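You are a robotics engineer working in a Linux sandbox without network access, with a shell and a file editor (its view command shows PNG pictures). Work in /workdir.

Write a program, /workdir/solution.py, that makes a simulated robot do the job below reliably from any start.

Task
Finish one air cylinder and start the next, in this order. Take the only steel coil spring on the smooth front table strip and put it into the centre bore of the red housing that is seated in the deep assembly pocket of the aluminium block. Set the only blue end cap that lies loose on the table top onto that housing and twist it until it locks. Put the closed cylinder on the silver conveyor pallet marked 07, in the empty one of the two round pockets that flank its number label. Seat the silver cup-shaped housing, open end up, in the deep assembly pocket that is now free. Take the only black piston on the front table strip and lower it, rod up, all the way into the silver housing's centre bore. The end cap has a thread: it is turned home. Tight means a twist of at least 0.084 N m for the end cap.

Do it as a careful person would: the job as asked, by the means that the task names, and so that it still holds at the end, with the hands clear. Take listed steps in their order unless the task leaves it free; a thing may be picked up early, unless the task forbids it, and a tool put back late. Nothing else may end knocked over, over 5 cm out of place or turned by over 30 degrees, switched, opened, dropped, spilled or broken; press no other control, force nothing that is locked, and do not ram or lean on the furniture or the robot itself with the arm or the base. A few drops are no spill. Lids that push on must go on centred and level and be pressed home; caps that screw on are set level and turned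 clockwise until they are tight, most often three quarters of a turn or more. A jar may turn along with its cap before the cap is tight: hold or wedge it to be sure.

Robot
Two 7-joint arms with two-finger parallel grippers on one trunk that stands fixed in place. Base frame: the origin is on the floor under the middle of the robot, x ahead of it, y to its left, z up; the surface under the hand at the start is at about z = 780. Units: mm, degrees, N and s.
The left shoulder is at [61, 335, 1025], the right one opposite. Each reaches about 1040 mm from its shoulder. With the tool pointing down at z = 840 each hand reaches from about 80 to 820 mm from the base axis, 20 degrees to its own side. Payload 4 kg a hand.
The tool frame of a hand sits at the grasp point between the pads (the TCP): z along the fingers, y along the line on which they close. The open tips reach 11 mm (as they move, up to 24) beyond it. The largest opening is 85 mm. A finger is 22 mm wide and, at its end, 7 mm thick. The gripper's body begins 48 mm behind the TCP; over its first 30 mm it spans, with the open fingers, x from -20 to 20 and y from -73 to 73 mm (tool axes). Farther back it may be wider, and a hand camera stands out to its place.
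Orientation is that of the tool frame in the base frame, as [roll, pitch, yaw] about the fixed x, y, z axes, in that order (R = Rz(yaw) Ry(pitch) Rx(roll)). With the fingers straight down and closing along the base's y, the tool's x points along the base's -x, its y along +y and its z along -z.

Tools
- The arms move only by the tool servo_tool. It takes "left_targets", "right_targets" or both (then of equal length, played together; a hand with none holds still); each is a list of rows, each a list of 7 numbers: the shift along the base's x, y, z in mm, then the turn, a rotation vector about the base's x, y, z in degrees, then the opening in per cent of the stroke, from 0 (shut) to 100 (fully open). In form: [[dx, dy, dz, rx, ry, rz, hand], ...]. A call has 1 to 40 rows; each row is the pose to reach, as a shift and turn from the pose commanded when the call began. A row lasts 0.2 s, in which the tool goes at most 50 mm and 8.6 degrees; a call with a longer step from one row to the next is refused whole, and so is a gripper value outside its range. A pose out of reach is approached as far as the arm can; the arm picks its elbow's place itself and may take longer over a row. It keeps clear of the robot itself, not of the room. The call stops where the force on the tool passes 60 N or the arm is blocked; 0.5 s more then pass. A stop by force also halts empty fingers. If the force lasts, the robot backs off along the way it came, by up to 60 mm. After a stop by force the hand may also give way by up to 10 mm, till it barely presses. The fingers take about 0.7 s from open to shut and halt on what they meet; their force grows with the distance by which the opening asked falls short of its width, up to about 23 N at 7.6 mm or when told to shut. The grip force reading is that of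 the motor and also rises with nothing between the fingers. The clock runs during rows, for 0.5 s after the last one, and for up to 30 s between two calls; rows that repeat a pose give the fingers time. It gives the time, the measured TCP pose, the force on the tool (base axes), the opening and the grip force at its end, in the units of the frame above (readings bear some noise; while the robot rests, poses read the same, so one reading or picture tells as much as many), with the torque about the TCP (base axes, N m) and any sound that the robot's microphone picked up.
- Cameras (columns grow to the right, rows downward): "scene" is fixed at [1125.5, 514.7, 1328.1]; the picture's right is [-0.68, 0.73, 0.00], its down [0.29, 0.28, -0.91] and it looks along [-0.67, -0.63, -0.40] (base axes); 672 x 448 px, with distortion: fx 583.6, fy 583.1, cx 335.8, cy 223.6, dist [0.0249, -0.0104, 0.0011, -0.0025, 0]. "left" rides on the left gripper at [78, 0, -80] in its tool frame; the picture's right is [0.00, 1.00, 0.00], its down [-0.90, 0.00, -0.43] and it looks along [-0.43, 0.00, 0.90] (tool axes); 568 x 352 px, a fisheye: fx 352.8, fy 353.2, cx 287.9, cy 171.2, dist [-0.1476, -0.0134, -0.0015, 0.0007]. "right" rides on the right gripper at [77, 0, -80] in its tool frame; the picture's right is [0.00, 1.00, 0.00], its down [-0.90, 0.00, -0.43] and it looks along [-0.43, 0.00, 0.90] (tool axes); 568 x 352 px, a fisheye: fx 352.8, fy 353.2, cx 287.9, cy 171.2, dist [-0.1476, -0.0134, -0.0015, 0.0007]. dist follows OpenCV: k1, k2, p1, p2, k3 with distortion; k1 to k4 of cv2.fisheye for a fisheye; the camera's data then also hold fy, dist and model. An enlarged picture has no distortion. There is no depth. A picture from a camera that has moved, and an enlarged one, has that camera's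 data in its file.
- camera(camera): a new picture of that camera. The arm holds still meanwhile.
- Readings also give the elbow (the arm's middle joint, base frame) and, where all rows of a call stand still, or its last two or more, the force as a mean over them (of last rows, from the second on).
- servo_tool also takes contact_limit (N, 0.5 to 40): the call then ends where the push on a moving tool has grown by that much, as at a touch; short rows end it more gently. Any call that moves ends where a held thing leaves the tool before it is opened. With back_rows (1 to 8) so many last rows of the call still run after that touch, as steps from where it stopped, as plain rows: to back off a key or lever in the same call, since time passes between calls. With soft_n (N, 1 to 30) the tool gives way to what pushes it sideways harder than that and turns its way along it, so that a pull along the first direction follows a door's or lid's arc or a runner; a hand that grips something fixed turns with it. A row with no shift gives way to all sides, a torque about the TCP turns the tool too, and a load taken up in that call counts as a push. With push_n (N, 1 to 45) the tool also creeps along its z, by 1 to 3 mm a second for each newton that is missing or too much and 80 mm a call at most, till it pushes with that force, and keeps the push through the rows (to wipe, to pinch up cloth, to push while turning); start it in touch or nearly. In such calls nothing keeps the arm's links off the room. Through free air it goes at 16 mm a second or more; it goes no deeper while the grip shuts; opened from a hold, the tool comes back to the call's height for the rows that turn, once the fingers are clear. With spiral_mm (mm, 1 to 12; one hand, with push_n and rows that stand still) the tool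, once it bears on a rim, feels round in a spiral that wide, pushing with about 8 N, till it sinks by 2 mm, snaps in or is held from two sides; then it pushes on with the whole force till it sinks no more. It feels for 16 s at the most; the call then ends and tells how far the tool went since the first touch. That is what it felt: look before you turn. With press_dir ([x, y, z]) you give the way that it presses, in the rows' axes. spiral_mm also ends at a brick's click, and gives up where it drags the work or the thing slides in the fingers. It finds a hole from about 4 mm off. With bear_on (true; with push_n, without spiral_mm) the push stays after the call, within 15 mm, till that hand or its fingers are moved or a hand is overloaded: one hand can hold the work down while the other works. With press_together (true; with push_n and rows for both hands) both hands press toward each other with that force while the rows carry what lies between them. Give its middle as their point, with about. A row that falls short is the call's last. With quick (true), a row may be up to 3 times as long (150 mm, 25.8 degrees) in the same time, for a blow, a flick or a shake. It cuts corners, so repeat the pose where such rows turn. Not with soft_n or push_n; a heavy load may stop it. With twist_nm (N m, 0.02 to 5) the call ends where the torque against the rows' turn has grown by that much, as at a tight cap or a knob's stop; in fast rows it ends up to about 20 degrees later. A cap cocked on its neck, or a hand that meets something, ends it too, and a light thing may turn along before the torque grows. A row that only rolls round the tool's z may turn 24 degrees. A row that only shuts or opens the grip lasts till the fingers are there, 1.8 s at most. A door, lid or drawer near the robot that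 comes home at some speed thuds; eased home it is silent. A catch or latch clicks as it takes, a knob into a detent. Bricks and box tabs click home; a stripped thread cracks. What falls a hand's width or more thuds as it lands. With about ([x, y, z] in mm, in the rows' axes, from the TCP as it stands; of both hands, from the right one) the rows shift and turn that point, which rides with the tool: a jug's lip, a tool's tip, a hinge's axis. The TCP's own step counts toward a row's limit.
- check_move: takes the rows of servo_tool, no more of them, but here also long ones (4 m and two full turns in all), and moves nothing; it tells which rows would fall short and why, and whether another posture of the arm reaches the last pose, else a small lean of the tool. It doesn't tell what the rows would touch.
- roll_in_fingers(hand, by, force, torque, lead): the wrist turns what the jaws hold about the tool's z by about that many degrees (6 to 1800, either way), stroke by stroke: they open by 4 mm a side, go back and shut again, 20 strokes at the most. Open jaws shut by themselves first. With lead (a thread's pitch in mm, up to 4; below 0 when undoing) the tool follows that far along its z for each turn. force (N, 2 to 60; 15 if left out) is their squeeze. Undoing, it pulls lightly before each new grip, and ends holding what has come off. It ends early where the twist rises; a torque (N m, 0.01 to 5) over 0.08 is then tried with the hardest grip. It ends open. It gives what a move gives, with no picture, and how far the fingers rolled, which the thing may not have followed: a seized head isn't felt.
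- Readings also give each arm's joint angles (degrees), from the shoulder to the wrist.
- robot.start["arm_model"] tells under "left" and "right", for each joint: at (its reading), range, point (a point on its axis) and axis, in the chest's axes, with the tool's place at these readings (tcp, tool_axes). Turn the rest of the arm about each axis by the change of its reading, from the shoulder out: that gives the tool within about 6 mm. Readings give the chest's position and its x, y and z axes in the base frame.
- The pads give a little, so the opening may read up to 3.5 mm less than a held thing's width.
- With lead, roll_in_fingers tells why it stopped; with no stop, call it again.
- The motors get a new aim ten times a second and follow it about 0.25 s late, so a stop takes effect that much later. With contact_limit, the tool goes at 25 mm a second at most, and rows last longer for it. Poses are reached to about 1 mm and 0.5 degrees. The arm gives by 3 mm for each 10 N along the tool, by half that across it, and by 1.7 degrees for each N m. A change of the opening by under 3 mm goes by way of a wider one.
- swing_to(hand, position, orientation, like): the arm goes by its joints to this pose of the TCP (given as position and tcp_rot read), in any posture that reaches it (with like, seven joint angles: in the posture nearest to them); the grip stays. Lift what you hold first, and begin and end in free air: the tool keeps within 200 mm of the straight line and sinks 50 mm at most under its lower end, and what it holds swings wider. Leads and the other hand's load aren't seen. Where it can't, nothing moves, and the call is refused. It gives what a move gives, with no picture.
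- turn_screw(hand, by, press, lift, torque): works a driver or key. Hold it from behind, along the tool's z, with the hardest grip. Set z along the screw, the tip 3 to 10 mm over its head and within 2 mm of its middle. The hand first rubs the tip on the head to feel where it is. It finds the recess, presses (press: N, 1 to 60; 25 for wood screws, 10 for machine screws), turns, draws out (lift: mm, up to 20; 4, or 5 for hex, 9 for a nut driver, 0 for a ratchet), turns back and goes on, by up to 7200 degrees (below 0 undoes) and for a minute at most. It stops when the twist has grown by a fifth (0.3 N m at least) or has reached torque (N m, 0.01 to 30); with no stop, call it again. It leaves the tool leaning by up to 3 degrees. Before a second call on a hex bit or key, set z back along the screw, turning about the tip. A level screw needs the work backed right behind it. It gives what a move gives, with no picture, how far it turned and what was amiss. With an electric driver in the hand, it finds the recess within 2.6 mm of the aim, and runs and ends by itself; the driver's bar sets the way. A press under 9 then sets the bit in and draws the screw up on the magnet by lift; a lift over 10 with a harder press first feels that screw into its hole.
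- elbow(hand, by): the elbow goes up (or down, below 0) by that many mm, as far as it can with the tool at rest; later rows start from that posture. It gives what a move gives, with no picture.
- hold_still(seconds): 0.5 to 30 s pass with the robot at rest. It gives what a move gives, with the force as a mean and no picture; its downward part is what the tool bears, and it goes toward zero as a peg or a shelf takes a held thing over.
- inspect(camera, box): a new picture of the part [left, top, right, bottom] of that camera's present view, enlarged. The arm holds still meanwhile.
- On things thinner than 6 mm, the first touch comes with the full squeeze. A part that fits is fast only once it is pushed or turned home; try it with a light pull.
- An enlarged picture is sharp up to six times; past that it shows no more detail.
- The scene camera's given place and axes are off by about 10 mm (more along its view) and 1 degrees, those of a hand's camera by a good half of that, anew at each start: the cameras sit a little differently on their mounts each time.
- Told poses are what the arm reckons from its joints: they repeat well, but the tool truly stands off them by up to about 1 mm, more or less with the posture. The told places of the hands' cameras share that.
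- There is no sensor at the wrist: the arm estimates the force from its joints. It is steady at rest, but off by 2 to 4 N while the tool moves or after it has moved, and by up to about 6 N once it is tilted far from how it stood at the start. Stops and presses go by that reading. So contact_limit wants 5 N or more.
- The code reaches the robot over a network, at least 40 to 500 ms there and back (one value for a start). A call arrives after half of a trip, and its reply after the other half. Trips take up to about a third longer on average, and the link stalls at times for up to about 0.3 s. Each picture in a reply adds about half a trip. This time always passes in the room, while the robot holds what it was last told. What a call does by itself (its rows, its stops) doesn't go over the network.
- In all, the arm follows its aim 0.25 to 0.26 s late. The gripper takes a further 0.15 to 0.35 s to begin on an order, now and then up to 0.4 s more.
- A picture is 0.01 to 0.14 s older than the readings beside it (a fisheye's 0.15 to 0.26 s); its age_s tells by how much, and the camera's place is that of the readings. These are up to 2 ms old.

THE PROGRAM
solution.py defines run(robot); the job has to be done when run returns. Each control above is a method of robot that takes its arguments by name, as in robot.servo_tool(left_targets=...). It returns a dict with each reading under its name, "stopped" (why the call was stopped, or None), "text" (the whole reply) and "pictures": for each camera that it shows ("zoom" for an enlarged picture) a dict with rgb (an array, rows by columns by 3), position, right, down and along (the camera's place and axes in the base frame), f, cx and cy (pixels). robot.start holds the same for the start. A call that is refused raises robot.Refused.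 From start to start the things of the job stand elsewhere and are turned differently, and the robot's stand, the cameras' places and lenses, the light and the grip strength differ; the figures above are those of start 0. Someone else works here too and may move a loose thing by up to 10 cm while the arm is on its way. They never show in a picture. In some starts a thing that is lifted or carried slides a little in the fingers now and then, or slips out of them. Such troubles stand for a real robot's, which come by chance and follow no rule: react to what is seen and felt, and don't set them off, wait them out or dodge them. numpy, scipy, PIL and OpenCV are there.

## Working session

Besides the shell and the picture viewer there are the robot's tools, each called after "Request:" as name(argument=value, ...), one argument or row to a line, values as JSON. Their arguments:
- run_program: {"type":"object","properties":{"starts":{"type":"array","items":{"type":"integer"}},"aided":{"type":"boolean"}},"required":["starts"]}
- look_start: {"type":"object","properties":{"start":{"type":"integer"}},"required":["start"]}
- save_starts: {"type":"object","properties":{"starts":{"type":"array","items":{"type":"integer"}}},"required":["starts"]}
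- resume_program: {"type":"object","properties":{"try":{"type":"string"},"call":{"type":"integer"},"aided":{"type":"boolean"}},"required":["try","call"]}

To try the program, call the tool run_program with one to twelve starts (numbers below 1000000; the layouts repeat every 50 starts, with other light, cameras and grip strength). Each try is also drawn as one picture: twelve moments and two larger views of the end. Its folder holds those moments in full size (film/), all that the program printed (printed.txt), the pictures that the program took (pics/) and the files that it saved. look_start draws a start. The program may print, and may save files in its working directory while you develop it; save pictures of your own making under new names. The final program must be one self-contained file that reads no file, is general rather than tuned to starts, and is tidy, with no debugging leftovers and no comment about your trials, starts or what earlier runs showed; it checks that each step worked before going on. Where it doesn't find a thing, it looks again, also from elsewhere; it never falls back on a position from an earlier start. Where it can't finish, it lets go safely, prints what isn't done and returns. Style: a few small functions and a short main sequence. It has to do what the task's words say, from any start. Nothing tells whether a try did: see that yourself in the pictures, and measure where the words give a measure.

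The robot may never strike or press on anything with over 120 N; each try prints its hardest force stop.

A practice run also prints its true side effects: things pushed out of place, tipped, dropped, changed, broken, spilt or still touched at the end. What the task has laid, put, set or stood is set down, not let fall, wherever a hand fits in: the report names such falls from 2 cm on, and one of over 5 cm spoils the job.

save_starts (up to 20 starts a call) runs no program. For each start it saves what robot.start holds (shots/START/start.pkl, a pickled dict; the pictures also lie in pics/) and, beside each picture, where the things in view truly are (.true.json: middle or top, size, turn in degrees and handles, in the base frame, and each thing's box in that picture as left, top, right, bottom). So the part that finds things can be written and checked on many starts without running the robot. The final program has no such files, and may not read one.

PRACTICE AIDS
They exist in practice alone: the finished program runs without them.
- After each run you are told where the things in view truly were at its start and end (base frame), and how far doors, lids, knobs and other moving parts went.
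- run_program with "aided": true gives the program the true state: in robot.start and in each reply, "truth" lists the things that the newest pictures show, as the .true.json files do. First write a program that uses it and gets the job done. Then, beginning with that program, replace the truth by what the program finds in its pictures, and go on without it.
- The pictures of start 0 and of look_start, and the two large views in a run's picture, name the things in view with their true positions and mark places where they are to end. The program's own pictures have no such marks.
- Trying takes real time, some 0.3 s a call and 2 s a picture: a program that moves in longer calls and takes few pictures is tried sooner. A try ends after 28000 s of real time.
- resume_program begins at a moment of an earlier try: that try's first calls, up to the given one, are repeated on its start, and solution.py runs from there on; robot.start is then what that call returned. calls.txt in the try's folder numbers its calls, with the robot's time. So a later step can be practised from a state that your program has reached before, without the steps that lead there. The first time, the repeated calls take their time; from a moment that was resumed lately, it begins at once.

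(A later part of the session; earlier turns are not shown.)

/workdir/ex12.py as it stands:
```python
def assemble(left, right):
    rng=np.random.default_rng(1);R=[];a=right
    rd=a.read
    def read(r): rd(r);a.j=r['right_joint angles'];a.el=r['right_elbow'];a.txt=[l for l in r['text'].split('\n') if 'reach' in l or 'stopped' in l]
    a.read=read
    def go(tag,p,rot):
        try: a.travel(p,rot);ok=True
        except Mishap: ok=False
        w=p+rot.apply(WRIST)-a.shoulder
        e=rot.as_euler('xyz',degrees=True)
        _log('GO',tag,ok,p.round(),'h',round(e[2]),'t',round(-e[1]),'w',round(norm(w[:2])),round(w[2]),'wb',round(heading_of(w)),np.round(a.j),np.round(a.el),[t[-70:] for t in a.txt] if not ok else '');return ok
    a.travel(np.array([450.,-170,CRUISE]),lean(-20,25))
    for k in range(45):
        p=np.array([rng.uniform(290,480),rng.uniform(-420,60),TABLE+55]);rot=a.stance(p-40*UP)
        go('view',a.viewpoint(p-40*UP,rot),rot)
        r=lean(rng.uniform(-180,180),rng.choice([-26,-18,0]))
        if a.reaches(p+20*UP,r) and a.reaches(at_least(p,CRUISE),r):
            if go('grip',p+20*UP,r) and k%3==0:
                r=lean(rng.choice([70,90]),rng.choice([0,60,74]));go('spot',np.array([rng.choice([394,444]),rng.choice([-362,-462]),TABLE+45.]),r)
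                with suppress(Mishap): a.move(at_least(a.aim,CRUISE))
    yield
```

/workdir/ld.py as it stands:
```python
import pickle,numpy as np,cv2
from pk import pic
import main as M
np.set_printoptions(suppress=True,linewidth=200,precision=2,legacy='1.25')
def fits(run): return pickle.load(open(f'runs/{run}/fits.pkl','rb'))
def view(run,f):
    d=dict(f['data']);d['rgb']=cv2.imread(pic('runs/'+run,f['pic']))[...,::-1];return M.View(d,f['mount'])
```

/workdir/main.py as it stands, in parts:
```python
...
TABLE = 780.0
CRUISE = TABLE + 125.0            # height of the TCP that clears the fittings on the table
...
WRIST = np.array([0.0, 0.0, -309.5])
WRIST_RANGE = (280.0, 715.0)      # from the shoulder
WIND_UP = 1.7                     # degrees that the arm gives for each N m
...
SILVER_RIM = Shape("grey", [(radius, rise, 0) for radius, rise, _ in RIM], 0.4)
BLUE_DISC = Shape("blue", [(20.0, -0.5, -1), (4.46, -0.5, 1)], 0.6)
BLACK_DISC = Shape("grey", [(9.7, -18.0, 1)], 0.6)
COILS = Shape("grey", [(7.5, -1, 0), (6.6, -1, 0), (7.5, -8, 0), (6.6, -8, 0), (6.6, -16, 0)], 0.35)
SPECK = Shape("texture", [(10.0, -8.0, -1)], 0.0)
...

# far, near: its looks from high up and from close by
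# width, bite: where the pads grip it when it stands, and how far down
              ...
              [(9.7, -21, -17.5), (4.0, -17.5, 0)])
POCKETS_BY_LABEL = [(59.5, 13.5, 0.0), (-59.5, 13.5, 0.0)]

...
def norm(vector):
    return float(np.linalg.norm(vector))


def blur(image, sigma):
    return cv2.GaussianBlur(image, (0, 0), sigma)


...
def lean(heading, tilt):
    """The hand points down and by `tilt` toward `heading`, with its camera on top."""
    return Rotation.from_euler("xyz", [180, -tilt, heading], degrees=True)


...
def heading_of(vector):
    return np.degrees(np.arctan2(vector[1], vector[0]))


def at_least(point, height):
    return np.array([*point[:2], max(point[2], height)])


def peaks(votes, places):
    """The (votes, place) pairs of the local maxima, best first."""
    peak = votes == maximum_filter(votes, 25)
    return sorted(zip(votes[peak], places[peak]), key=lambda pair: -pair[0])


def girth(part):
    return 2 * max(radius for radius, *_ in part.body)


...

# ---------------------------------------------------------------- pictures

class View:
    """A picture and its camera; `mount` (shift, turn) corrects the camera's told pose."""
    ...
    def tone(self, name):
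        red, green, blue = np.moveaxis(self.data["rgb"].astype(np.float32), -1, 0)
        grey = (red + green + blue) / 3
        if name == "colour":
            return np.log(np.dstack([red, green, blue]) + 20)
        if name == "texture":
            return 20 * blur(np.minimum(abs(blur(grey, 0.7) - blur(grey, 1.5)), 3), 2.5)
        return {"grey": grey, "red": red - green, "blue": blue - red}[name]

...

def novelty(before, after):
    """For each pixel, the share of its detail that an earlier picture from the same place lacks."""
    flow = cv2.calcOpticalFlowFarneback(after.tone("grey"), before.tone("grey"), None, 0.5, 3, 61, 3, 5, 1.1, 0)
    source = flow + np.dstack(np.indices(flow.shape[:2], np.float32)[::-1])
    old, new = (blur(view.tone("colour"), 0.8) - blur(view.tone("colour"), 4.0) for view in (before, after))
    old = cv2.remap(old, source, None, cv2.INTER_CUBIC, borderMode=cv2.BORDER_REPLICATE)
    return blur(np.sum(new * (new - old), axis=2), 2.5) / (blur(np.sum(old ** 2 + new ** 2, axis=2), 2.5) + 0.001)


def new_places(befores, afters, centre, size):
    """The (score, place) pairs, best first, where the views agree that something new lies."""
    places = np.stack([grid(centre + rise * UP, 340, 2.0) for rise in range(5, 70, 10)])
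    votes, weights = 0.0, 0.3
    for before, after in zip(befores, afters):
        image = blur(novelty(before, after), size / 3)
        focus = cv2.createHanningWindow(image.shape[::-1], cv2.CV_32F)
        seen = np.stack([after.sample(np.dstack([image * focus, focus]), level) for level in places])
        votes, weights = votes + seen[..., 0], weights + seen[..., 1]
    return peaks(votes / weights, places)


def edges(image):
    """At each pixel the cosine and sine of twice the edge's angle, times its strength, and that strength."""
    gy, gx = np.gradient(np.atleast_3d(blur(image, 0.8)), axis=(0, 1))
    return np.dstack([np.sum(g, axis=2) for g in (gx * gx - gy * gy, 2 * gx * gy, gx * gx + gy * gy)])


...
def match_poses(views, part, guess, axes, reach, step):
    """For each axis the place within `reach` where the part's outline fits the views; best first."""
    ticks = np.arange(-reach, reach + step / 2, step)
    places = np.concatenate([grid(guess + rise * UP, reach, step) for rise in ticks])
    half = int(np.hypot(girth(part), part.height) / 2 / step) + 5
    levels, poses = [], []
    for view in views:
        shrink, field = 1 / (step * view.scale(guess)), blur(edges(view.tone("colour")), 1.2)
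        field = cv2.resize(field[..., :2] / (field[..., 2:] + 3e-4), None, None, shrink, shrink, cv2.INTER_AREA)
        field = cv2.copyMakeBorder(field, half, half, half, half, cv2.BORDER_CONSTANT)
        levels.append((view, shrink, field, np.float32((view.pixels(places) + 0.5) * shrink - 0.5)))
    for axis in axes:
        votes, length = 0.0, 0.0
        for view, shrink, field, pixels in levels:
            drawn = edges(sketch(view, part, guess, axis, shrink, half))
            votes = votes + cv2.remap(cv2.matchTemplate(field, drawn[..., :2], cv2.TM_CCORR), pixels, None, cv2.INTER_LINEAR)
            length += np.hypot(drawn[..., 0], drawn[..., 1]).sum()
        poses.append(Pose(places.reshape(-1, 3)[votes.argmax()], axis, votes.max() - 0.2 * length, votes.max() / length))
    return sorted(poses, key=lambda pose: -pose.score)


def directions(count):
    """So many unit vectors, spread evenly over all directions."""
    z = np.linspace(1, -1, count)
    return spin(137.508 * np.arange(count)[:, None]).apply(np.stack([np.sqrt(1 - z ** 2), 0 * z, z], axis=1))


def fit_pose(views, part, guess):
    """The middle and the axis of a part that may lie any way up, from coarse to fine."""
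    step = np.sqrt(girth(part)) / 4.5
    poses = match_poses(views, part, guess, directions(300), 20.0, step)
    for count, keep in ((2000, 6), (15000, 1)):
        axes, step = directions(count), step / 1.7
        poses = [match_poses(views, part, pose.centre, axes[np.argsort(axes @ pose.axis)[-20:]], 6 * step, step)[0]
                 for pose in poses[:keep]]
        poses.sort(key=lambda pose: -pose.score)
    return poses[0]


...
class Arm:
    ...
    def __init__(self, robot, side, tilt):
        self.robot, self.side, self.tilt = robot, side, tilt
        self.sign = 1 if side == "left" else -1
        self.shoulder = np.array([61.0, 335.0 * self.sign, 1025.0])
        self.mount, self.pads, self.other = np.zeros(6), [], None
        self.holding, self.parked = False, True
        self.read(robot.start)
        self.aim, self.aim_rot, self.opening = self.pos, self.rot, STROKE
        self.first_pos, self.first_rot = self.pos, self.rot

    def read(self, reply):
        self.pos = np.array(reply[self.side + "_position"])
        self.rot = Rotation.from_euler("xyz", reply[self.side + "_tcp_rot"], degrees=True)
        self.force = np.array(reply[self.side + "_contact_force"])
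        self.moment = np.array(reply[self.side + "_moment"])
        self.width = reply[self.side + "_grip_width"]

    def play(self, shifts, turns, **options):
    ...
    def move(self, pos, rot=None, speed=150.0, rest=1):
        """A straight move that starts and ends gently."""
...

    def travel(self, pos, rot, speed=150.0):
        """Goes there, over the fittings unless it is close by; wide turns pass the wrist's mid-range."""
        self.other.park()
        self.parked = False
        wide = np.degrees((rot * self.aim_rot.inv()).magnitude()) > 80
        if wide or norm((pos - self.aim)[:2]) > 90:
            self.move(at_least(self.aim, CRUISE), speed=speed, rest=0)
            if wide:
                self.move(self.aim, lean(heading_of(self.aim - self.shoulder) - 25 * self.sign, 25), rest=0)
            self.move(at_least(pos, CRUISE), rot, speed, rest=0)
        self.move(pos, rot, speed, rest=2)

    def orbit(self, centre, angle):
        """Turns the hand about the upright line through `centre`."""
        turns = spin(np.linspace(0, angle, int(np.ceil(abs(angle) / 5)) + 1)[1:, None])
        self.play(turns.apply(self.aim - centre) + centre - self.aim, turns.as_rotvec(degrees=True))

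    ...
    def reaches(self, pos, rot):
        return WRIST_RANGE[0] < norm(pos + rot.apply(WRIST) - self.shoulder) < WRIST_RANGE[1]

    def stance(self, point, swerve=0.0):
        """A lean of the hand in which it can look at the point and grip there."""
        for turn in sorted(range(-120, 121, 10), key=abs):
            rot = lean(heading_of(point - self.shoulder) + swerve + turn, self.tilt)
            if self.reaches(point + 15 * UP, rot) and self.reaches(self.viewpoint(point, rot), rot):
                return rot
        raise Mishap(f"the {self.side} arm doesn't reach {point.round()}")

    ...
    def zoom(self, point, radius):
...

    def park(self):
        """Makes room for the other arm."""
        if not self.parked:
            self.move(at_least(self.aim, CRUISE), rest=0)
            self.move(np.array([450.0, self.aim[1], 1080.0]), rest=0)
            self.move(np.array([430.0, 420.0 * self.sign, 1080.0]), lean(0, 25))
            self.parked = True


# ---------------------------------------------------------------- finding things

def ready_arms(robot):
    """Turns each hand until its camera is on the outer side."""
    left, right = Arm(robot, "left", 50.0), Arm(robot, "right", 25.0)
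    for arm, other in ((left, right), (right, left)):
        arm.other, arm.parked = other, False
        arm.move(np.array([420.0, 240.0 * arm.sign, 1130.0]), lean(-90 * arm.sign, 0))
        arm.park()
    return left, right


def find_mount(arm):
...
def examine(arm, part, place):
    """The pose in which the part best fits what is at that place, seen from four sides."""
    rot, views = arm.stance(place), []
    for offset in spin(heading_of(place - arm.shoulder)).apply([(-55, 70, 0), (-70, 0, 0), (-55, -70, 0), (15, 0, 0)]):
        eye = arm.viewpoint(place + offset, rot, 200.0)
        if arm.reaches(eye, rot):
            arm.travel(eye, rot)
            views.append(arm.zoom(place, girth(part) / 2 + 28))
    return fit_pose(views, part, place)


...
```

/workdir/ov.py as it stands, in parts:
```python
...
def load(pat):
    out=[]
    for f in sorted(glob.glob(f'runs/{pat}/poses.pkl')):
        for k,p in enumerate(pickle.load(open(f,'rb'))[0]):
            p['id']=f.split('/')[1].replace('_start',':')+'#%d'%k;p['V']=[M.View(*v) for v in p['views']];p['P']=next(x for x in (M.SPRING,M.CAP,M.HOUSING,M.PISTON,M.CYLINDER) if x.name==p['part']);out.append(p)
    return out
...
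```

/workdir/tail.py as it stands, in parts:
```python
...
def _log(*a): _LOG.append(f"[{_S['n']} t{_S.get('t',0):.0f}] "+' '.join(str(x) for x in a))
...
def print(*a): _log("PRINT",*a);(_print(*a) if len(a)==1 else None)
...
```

```bash
cd /workdir && cat > ed.py <<'E'
class F:
    def __init__(s,n): s.n=n;s.s=open(n).read()
    def rep(s,a,b):
        assert s.s.count(a)==1,(s.s.count(a),a)
        s.s=s.s.replace(a,b)
    def cut(s,a,b,new):
        i=s.s.index(a);j=s.s.index(b,i) if b else len(s.s);s.s=s.s[:i]+new+s.s[j:]
    def save(s): open(s.n,'w').write(s.s)
E
python3 - <<'E'
from ed import F
f=F('main.py')
f.rep('WRIST_RANGE = (280.0, 715.0)','WRIST_RANGE = (305.0, 715.0)')
f.rep('range(-120, 121, 10)','range(-70, 131, 10)')
f.rep('''                self.move(self.aim, lean(heading_of(self.aim - self.shoulder) - 25 * self.sign, 25), rest=0)
''','''                middle = heading_of(self.aim - self.shoulder) - 25 * self.sign
                self.move(self.aim, lean(middle, 0 if self.reaches(self.aim, lean(middle, 0)) else 25), rest=0)
''')
f.save()
f=F('ex12.py')
f.rep("r=lean(rng.choice([70,90]),rng.choice([0,60,74]));go('spot',np.array([rng.choice([394,444]),rng.choice([-362,-462]),TABLE+45.]),r)","r=lean(-30,rng.choice([0,60,74]));go('spot',np.array([rng.choice([434,484]),rng.choice([-12,-112]),TABLE+75.]),r)")
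f.rep("k%3==0","k%2==0")
f.rep("rng.uniform(290,480),rng.uniform(-420,60)","rng.uniform(310,520),rng.uniform(-380,60)")
f.rep(";return ok","""
        if not ok:
            try:
                a.read(a.robot.swing_to(hand='right',position=[450,-170,960],orientation=list(map(float,lean(-20,25).as_euler('xyz',degrees=True))),like=J));a.aim,a.aim_rot=a.pos,a.rot;_log('GO swing',a.pos,a.j)
            except a.robot.Refused as e: _log('GO swing refused',e)
        return ok""")
f.rep("lean(-20,25))\n    for","lean(-20,25));J=list(a.j);_log('GO home',J)\n    for")
f.save()
E
cat main.py tail.py ex12.py > solution.py
```

```text
(no output)
```

Request:
run_program(
  starts=[8],
  aided=true,
)

```text
start 8: the program ran to its end; ended at 923 s after 372 calls; force stops 0; side effects: none; picture: runs/031_start8/film.png
truly, at the start (base frame, mm): coil spring middle [436.0, 13.0, 788.0], turned -162.0 degrees; housing in block top [794.0, -102.0, 810.0], turned -90.0 degrees; cylinder housing middle [794.0, -102.0, 819.0], turned -40.0 degrees; rear right pocket of pallet seven top [782.0, 263.0, 936.0], turned -90.0 degrees; cylinder housing middle [437.0, -100.0, 792.0], turned -90.0 degrees; deep assembly pocket top [794.0, -102.0, 807.0], turned -90.0 degrees; piston middle [437.0, -200.0, 790.0], turned -90.0 degrees; housing silver top [437.0, -100.0, 783.0], turned 159.0 degrees; cylinder housing middle [663.0, 263.0, 948.0], turned -35.0 degrees; conveyor pallet middle [715.0, 296.0, 922.0], turned -90.0 degrees
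truly, at the end (base frame, mm): coil spring middle [436.0, 13.0, 788.0], turned -162.0 degrees; housing in block top [794.0, -102.0, 810.0], turned -90.0 degrees; cylinder housing middle [794.0, -102.0, 819.0], turned -40.0 degrees; rear right pocket of pallet seven top [782.0, 263.0, 936.0], turned -90.0 degrees; cylinder housing middle [437.0, -100.0, 792.0], turned -90.0 degrees; deep assembly pocket top [794.0, -102.0, 807.0], turned -90.0 degrees; piston middle [437.0, -200.0, 790.0], turned -90.0 degrees; housing silver top [437.0, -100.0, 783.0], turned 159.0 degrees; relay middle [542.0, -423.0, 791.0], turned -87.0 degrees; cylinder housing middle [663.0, 263.0, 948.0], turned -35.0 degrees; capacitor middle [542.0, -498.0, 796.0], turned -87.0 degrees; circuit board middle [555.0, -460.0, 783.0], turned -87.0 degrees; three-pole terminal block middle [574.0, -462.0, 791.0], turned -87.0 degrees; conveyor pallet middle [715.0, 296.0, 922.0], turned -90.0 degrees; two-pole terminal block middle [580.0, -553.0, 787.0], turned -65.0 degrees; plug-in relay middle [602.0, -656.0, 789.0], turned -70.0 degrees
truly, parts that move: outer left cupboard door turns from 0 (shut) to 100 (open) degrees: 0 at the start, 0 to 0 on the way, 0 at the end; conveyor clamp knob turns from 0 (shut) to 360 (open) degrees: 0 at the start, 0 to 0 on the way, 0 at the end; plate clamp knob turns from 0 (shut) to 360 (open) degrees: 0 at the start, 0 to 0 on the way, 0 at the end
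```

```bash
cd /workdir && L=runs/031_start8/log.txt; grep -c "GO.*True" $L;grep -c "GO.*False" $L; grep -E "GO" $L | sed -E 's/^\[[0-9]+ t[0-9]+\] +//; s/ +/ /g; s/\. / /g' > v/go.txt;  grep -B1 -E "False|swing|home" v/go.txt | cut -c1-190 | head -30; grep spot v/go.txt | grep -v "t 0" | head -6
```

```text
106
2
GO home [45.7, 18.2, 10.6, 121.4, 34.9, 31.0, -84.6]
--
GO grip True [ 374 -180 855.] h -132 t 0 w 349 140 wb 26 [-24 63 -91 119 65 78 134.] [ 395 -489 1224.] 
GO view False [ 374 -252 860.] h -62 t 25 w 322 115 wb 38 [ -10 78 -103 125 72 117 175.] [ 463 -413 1115.] [' 7 at its end (1 is at the shoulder); short by 5.0 mm and 4.0 degrees)']
GO swing [ 449.8 -170.4 960.4] [47.5, 12.2, 12.2, 116.4, 28.2, 40.7, -75.5]
--
GO grip True [377 -76 855.] h -116 t -18 w 324 124 wb 32 [-16 46 -73 125 68 39 145.] [ 341 -423 1324.] 
GO view False [ 384 -335 860.] h -77 t 25 w 320 115 wb 23 [ -23 74 -110 120 66 117 175.] [ 425 -503 1145.] ['7 at its end (1 is at the shoulder); short by 16.0 mm and 3.0 degrees)']
GO swing [ 450.1 -170.5 959.8] [47.2, 12.3, 12.0, 116.3, 28.1, 40.7, -75.5]
GO spot True [434 -12 855.] h -30 t 74 w 486 -85 wb 76 [ 92 63 26 99 54 63 -149.] [ 51 46 1214.] 
GO spot True [434 -12 855.] h -30 t 74 w 486 -85 wb 76 [ 77 60 2 98 69 79 -158.] [ 147 25 1233.] 
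GO spot True [434 -12 855.] h -30 t 74 w 486 -85 wb 76 [ 93 63 26 99 54 63 -149.] [ 48 46 1213.] 
GO spot True [484 -12 855.] h -30 t 60 w 495 -15 wb 67 [ 80 54 20 98 56 55 -140.] [ 127 3 1273.] 
GO spot True [ 484 -112 855.] h -30 t 74 w 407 -85 wb 66 [ 92 65 39 115 63 43 -160.] [ 52 52 1201.] 
GO spot True [ 434 -112 855.] h -30 t 60 w 384 -15 wb 68 [ 88 49 29 120 63 43 -155.] [ 76 -9 1296.] 
```

```bash
cd /workdir && python3 - <<'E'
from ed import F
f=F('main.py')
f.cut('    def travel(self','    def orbit','''    def travel(self, pos, rot, speed=150.0):
        """Goes there, over the fittings unless it is close by; wide turns pass the wrist's mid-range."""
        self.other.park()
        self.parked = False
        heading = heading_of(self.aim - self.shoulder) - 25 * self.sign
        middle = lean(heading, 0 if self.reaches(at_least(self.aim, CRUISE), lean(heading, 0)) else 25)
        wide = apart(self.aim_rot, rot) > 30 and max(apart(self.aim_rot, middle), apart(rot, middle)) > 115
        if wide or norm((pos - self.aim)[:2]) > 90:
            self.move(at_least(self.aim, CRUISE), speed=speed, rest=0)
            self.move(self.aim, middle if wide else None, rest=0)
            self.move(at_least(pos, CRUISE), rot, speed, rest=0)
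        self.move(pos, rot, speed, rest=2)

''')
f.rep('''def at_least(''','''def apart(first, second):
    return np.degrees((first * second.inv()).magnitude())


def at_least(''')
f.rep('''        self.width = reply[self.side + "_grip_width"]
''','''        self.width, self.joints = reply[self.side + "_grip_width"], reply[self.side + "_joint angles"]
''')
f.cut('    def park(self):','# ------','''    def park(self):
        """Makes room for the other arm, and returns to a posture far from the joints' limits."""
        if self.parked:
            return
        with suppress(Mishap):
            self.move(at_least(self.aim, CRUISE), rest=0)
            self.move(np.array([500.0, self.aim[1], 1080.0]), rest=0)
        self.read(self.robot.swing_to(hand=self.side, **self.home))
        self.aim, self.aim_rot, self.parked = np.array(self.home["position"]), lean(0, 25), True


''')
f.rep('self.mount, self.pads, self.other = np.zeros(6), [], None','self.mount, self.pads, self.other, self.home = np.zeros(6), [], None, None')
f.cut('        arm.other, arm.parked = other','    return left, right','''        arm.move(np.array([420.0, 240.0 * arm.sign, 1130.0]), lean(-90 * arm.sign, 0))
        arm.move(np.array([500.0, 420.0 * arm.sign, 1080.0]), lean(0, 25))
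        arm.home = {"position": arm.aim.tolist(), "orientation": [180, -25, 0], "like": list(arm.joints)}
        arm.other = other
''')
f.rep('''def peaks(votes, places):''','''def peaks(votes, places, least=-1.0):''')
f.rep('''    peak = votes == maximum_filter(votes, 25)''','''    peak = (votes == maximum_filter(votes, 25)) & (votes > least)''')
f.rep('''        if name == "colour":
            return np.log(np.dstack([red, green, blue]) + 20)
''','''        if name in ("colour", "hue"):
            logs = np.log(np.dstack([red, green, blue]) + 20)
            return logs if name == "colour" else logs - logs.mean(axis=2, keepdims=True)
''')
f.rep('def novelty(before, after):','def novelty(before, after, part):')
f.rep('''(blur(view.tone("colour"), 0.8) - blur(view.tone("colour"), 4.0) for view in (before, after))''','''(blur(tone, 0.8) - blur(tone, girth(part) / HP) for tone in (before.tone(part.tone), after.tone(part.tone)))''')
f.rep('def new_places(befores, afters, centre, size):','def new_places(befores, afters, centre, part):')
f.rep('votes, weights = 0.0, 0.3','votes, weights = np.zeros(places.shape[:3]), 0.3')
f.rep('blur(novelty(before, after), size / 3)','blur(novelty(before, after, part), girth(part) / 3)')
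f.rep('return peaks(votes / weights, places)','return peaks(votes / weights, places, 0.15)')
f.rep('edges(view.tone("colour"))','edges(view.tone(part.tone))')
f.rep('directions(300), 20.0, step)','directions(300), 12 + girth(part) / 2, step)')
f.rep('arm.zoom(place, girth(part) / 2 + 28)','arm.zoom(place, girth(part) + 20)')
f.cut('# far, near: its looks','POCKETS_BY','''# far, near: its looks from high up and from close by; tone: what tells it from the clutter
# width, bite: where the pads grip it when it stands, and how far down
# waist: how far under its top they grip it when it has fallen
# rise, release: its top over its seat when it is home, and when it is let go
# body: its outline as cylinders (radius, lower end, upper end), from the bottom up
Part = namedtuple("Part", "name far near tone height width bite waist rise release body")
SPRING = Part("spring", SPECK, COILS, "colour", 17.0, 15.0, 11.0, 8.5, -1.0, 12.5,
              [(7.05, z, z) for z in np.linspace(-16.5, -0.5, 6)])
CAP = Part("end cap", BLUE_DISC, BLUE_DISC, "hue", 8.0, 40.0, 7.0, 2.0, 4.3, 4.3,
           [(4.6, -5, -5), (13.0, -8, -8), (16.0, -8, -4), (20.0, -4, 0), (4.6, -1, -1)])
CYLINDER = Part("closed cylinder", BLUE_DISC, BLUE_DISC, "hue", 29.3, 40.0, 13.5, 12.0, 25.3, 25.3,
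                [(20.0, -29.3, -4), (20.0, -4, 0), (4.6, -1, -1)])
HOUSING = Part("silver housing", SILVER_RIM, SILVER_RIM, "colour", 25.0, 40.0, 10.0, 9.0, 12.0, 12.0,
               [(20.0, -25, 0), (16.8, 0, 0), (12.0, -1.5, -1.5), (10.4, -1.5, -1.5)])
PISTON = Part("piston", BLACK_DISC, BLACK_DISC, "colour", 21.0, 8.0, 10.0, 18.5, -1.0, 11.5,
              [(9.7, -21, -17.5), (4.0, -17.5, 0)])
HP=3
''')
f.save()
E
cat > t10.py <<'E'
from ov import *
import re
cases=[]
for f in sorted(glob.glob('runs/028*/poses.pkl')):
    P,N=pickle.load(open(f,'rb'))
    if len(P)!=len(N): continue
    for p,n in zip(P,N): cases.append((next(x for x in (M.SPRING,M.CAP,M.HOUSING,M.PISTON) if x.name==p['part']),np.array(p['truth']['centre']),n,[np.array(q['truth']['centre']) for q in P]))
def job(a):
    (part,c,n,others),hp=a;M.HP=hp
    P=M.new_places([M.View(*v) for v in n[0]],[M.View(*v) for v in n[1]],n[2],part)[:12]
    k=min(range(len(P)),key=lambda k:M.norm(P[k][1]-c))
    B=n[2]+[249,29,0];fa=max([s for s,p in P if min(M.norm((p-o)[:2]) for o in others+[B+[-107,-68,0]])>50]+[0])
    return '%d/%.2f/%.2f'%(M.norm(P[k][1]-c),P[k][0],fa)
if __name__=='__main__':
    from multiprocessing import Pool
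    cv2.setNumThreads(1)
    with Pool(2) as Q:
        for part in (M.SPRING,M.PISTON,M.HOUSING,M.CAP):
            for hp in (6,3,1.5): print(part.name,hp,*Q.map(job,[(c,hp) for c in cases if c[0].name==part.name]))
E
OMP_NUM_THREADS=1 python3 t10.py
```

```text
spring 6 9/0.47/0.16 9/0.52/0.17 6/0.60/0.23 8/0.61/0.00 8/0.68/0.23 62/0.33/0.21 7/0.79/0.29
spring 3 8/0.39/0.17 9/0.43/0.00 5/0.63/0.18 3/0.67/0.00 3/0.73/0.20 62/0.23/0.20 6/0.82/0.23
spring 1.5 8/0.33/0.00 39/0.50/0.00 7/0.62/0.19 3/0.70/0.00 3/0.76/0.18 223/0.90/0.00 6/0.74/0.26
piston 6 7/0.84/0.15 5/0.71/0.00 7/0.60/0.17 10/0.64/0.00 8/0.83/0.18 6/0.66/0.17 57/0.38/0.21
piston 3 7/0.88/0.16 5/0.72/0.00 7/0.60/0.17 8/0.69/0.00 5/0.87/0.17 5/0.73/0.00 57/0.37/0.20
piston 1.5 6/0.88/0.00 5/0.73/0.00 7/0.59/0.18 7/0.71/0.16 4/0.86/0.17 5/0.79/0.00 4/0.36/0.27
silver housing 6 9/0.43/0.00 22/0.35/0.00 11/0.72/0.00 9/0.42/0.00 5/0.67/0.00 9/0.43/0.00 35/0.31/0.17
silver housing 3 8/0.41/0.00 60/0.56/0.00 13/0.70/0.00 9/0.37/0.00 4/0.57/0.00 8/0.44/0.00 29/0.40/0.20
silver housing 1.5 10/0.38/0.35 62/0.61/0.24 13/0.68/0.26 10/0.33/0.26 12/0.42/0.19 9/0.38/0.23 24/0.44/0.33
end cap 6 4/0.79/0.00 5/0.79/0.00 1/0.85/0.00 5/0.81/0.00 14/0.48/0.00 19/0.32/0.00 12/0.69/0.18
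end cap 3 6/0.83/0.00 6/0.84/0.00 1/0.89/0.00 7/0.87/0.00 16/0.50/0.00 20/0.26/0.00 14/0.77/0.18
end cap 1.5 15/0.84/0.00 6/0.85/0.00 3/0.89/0.00 7/0.90/0.00 14/0.41/0.00 20/0.22/0.00 12/0.76/0.17
```

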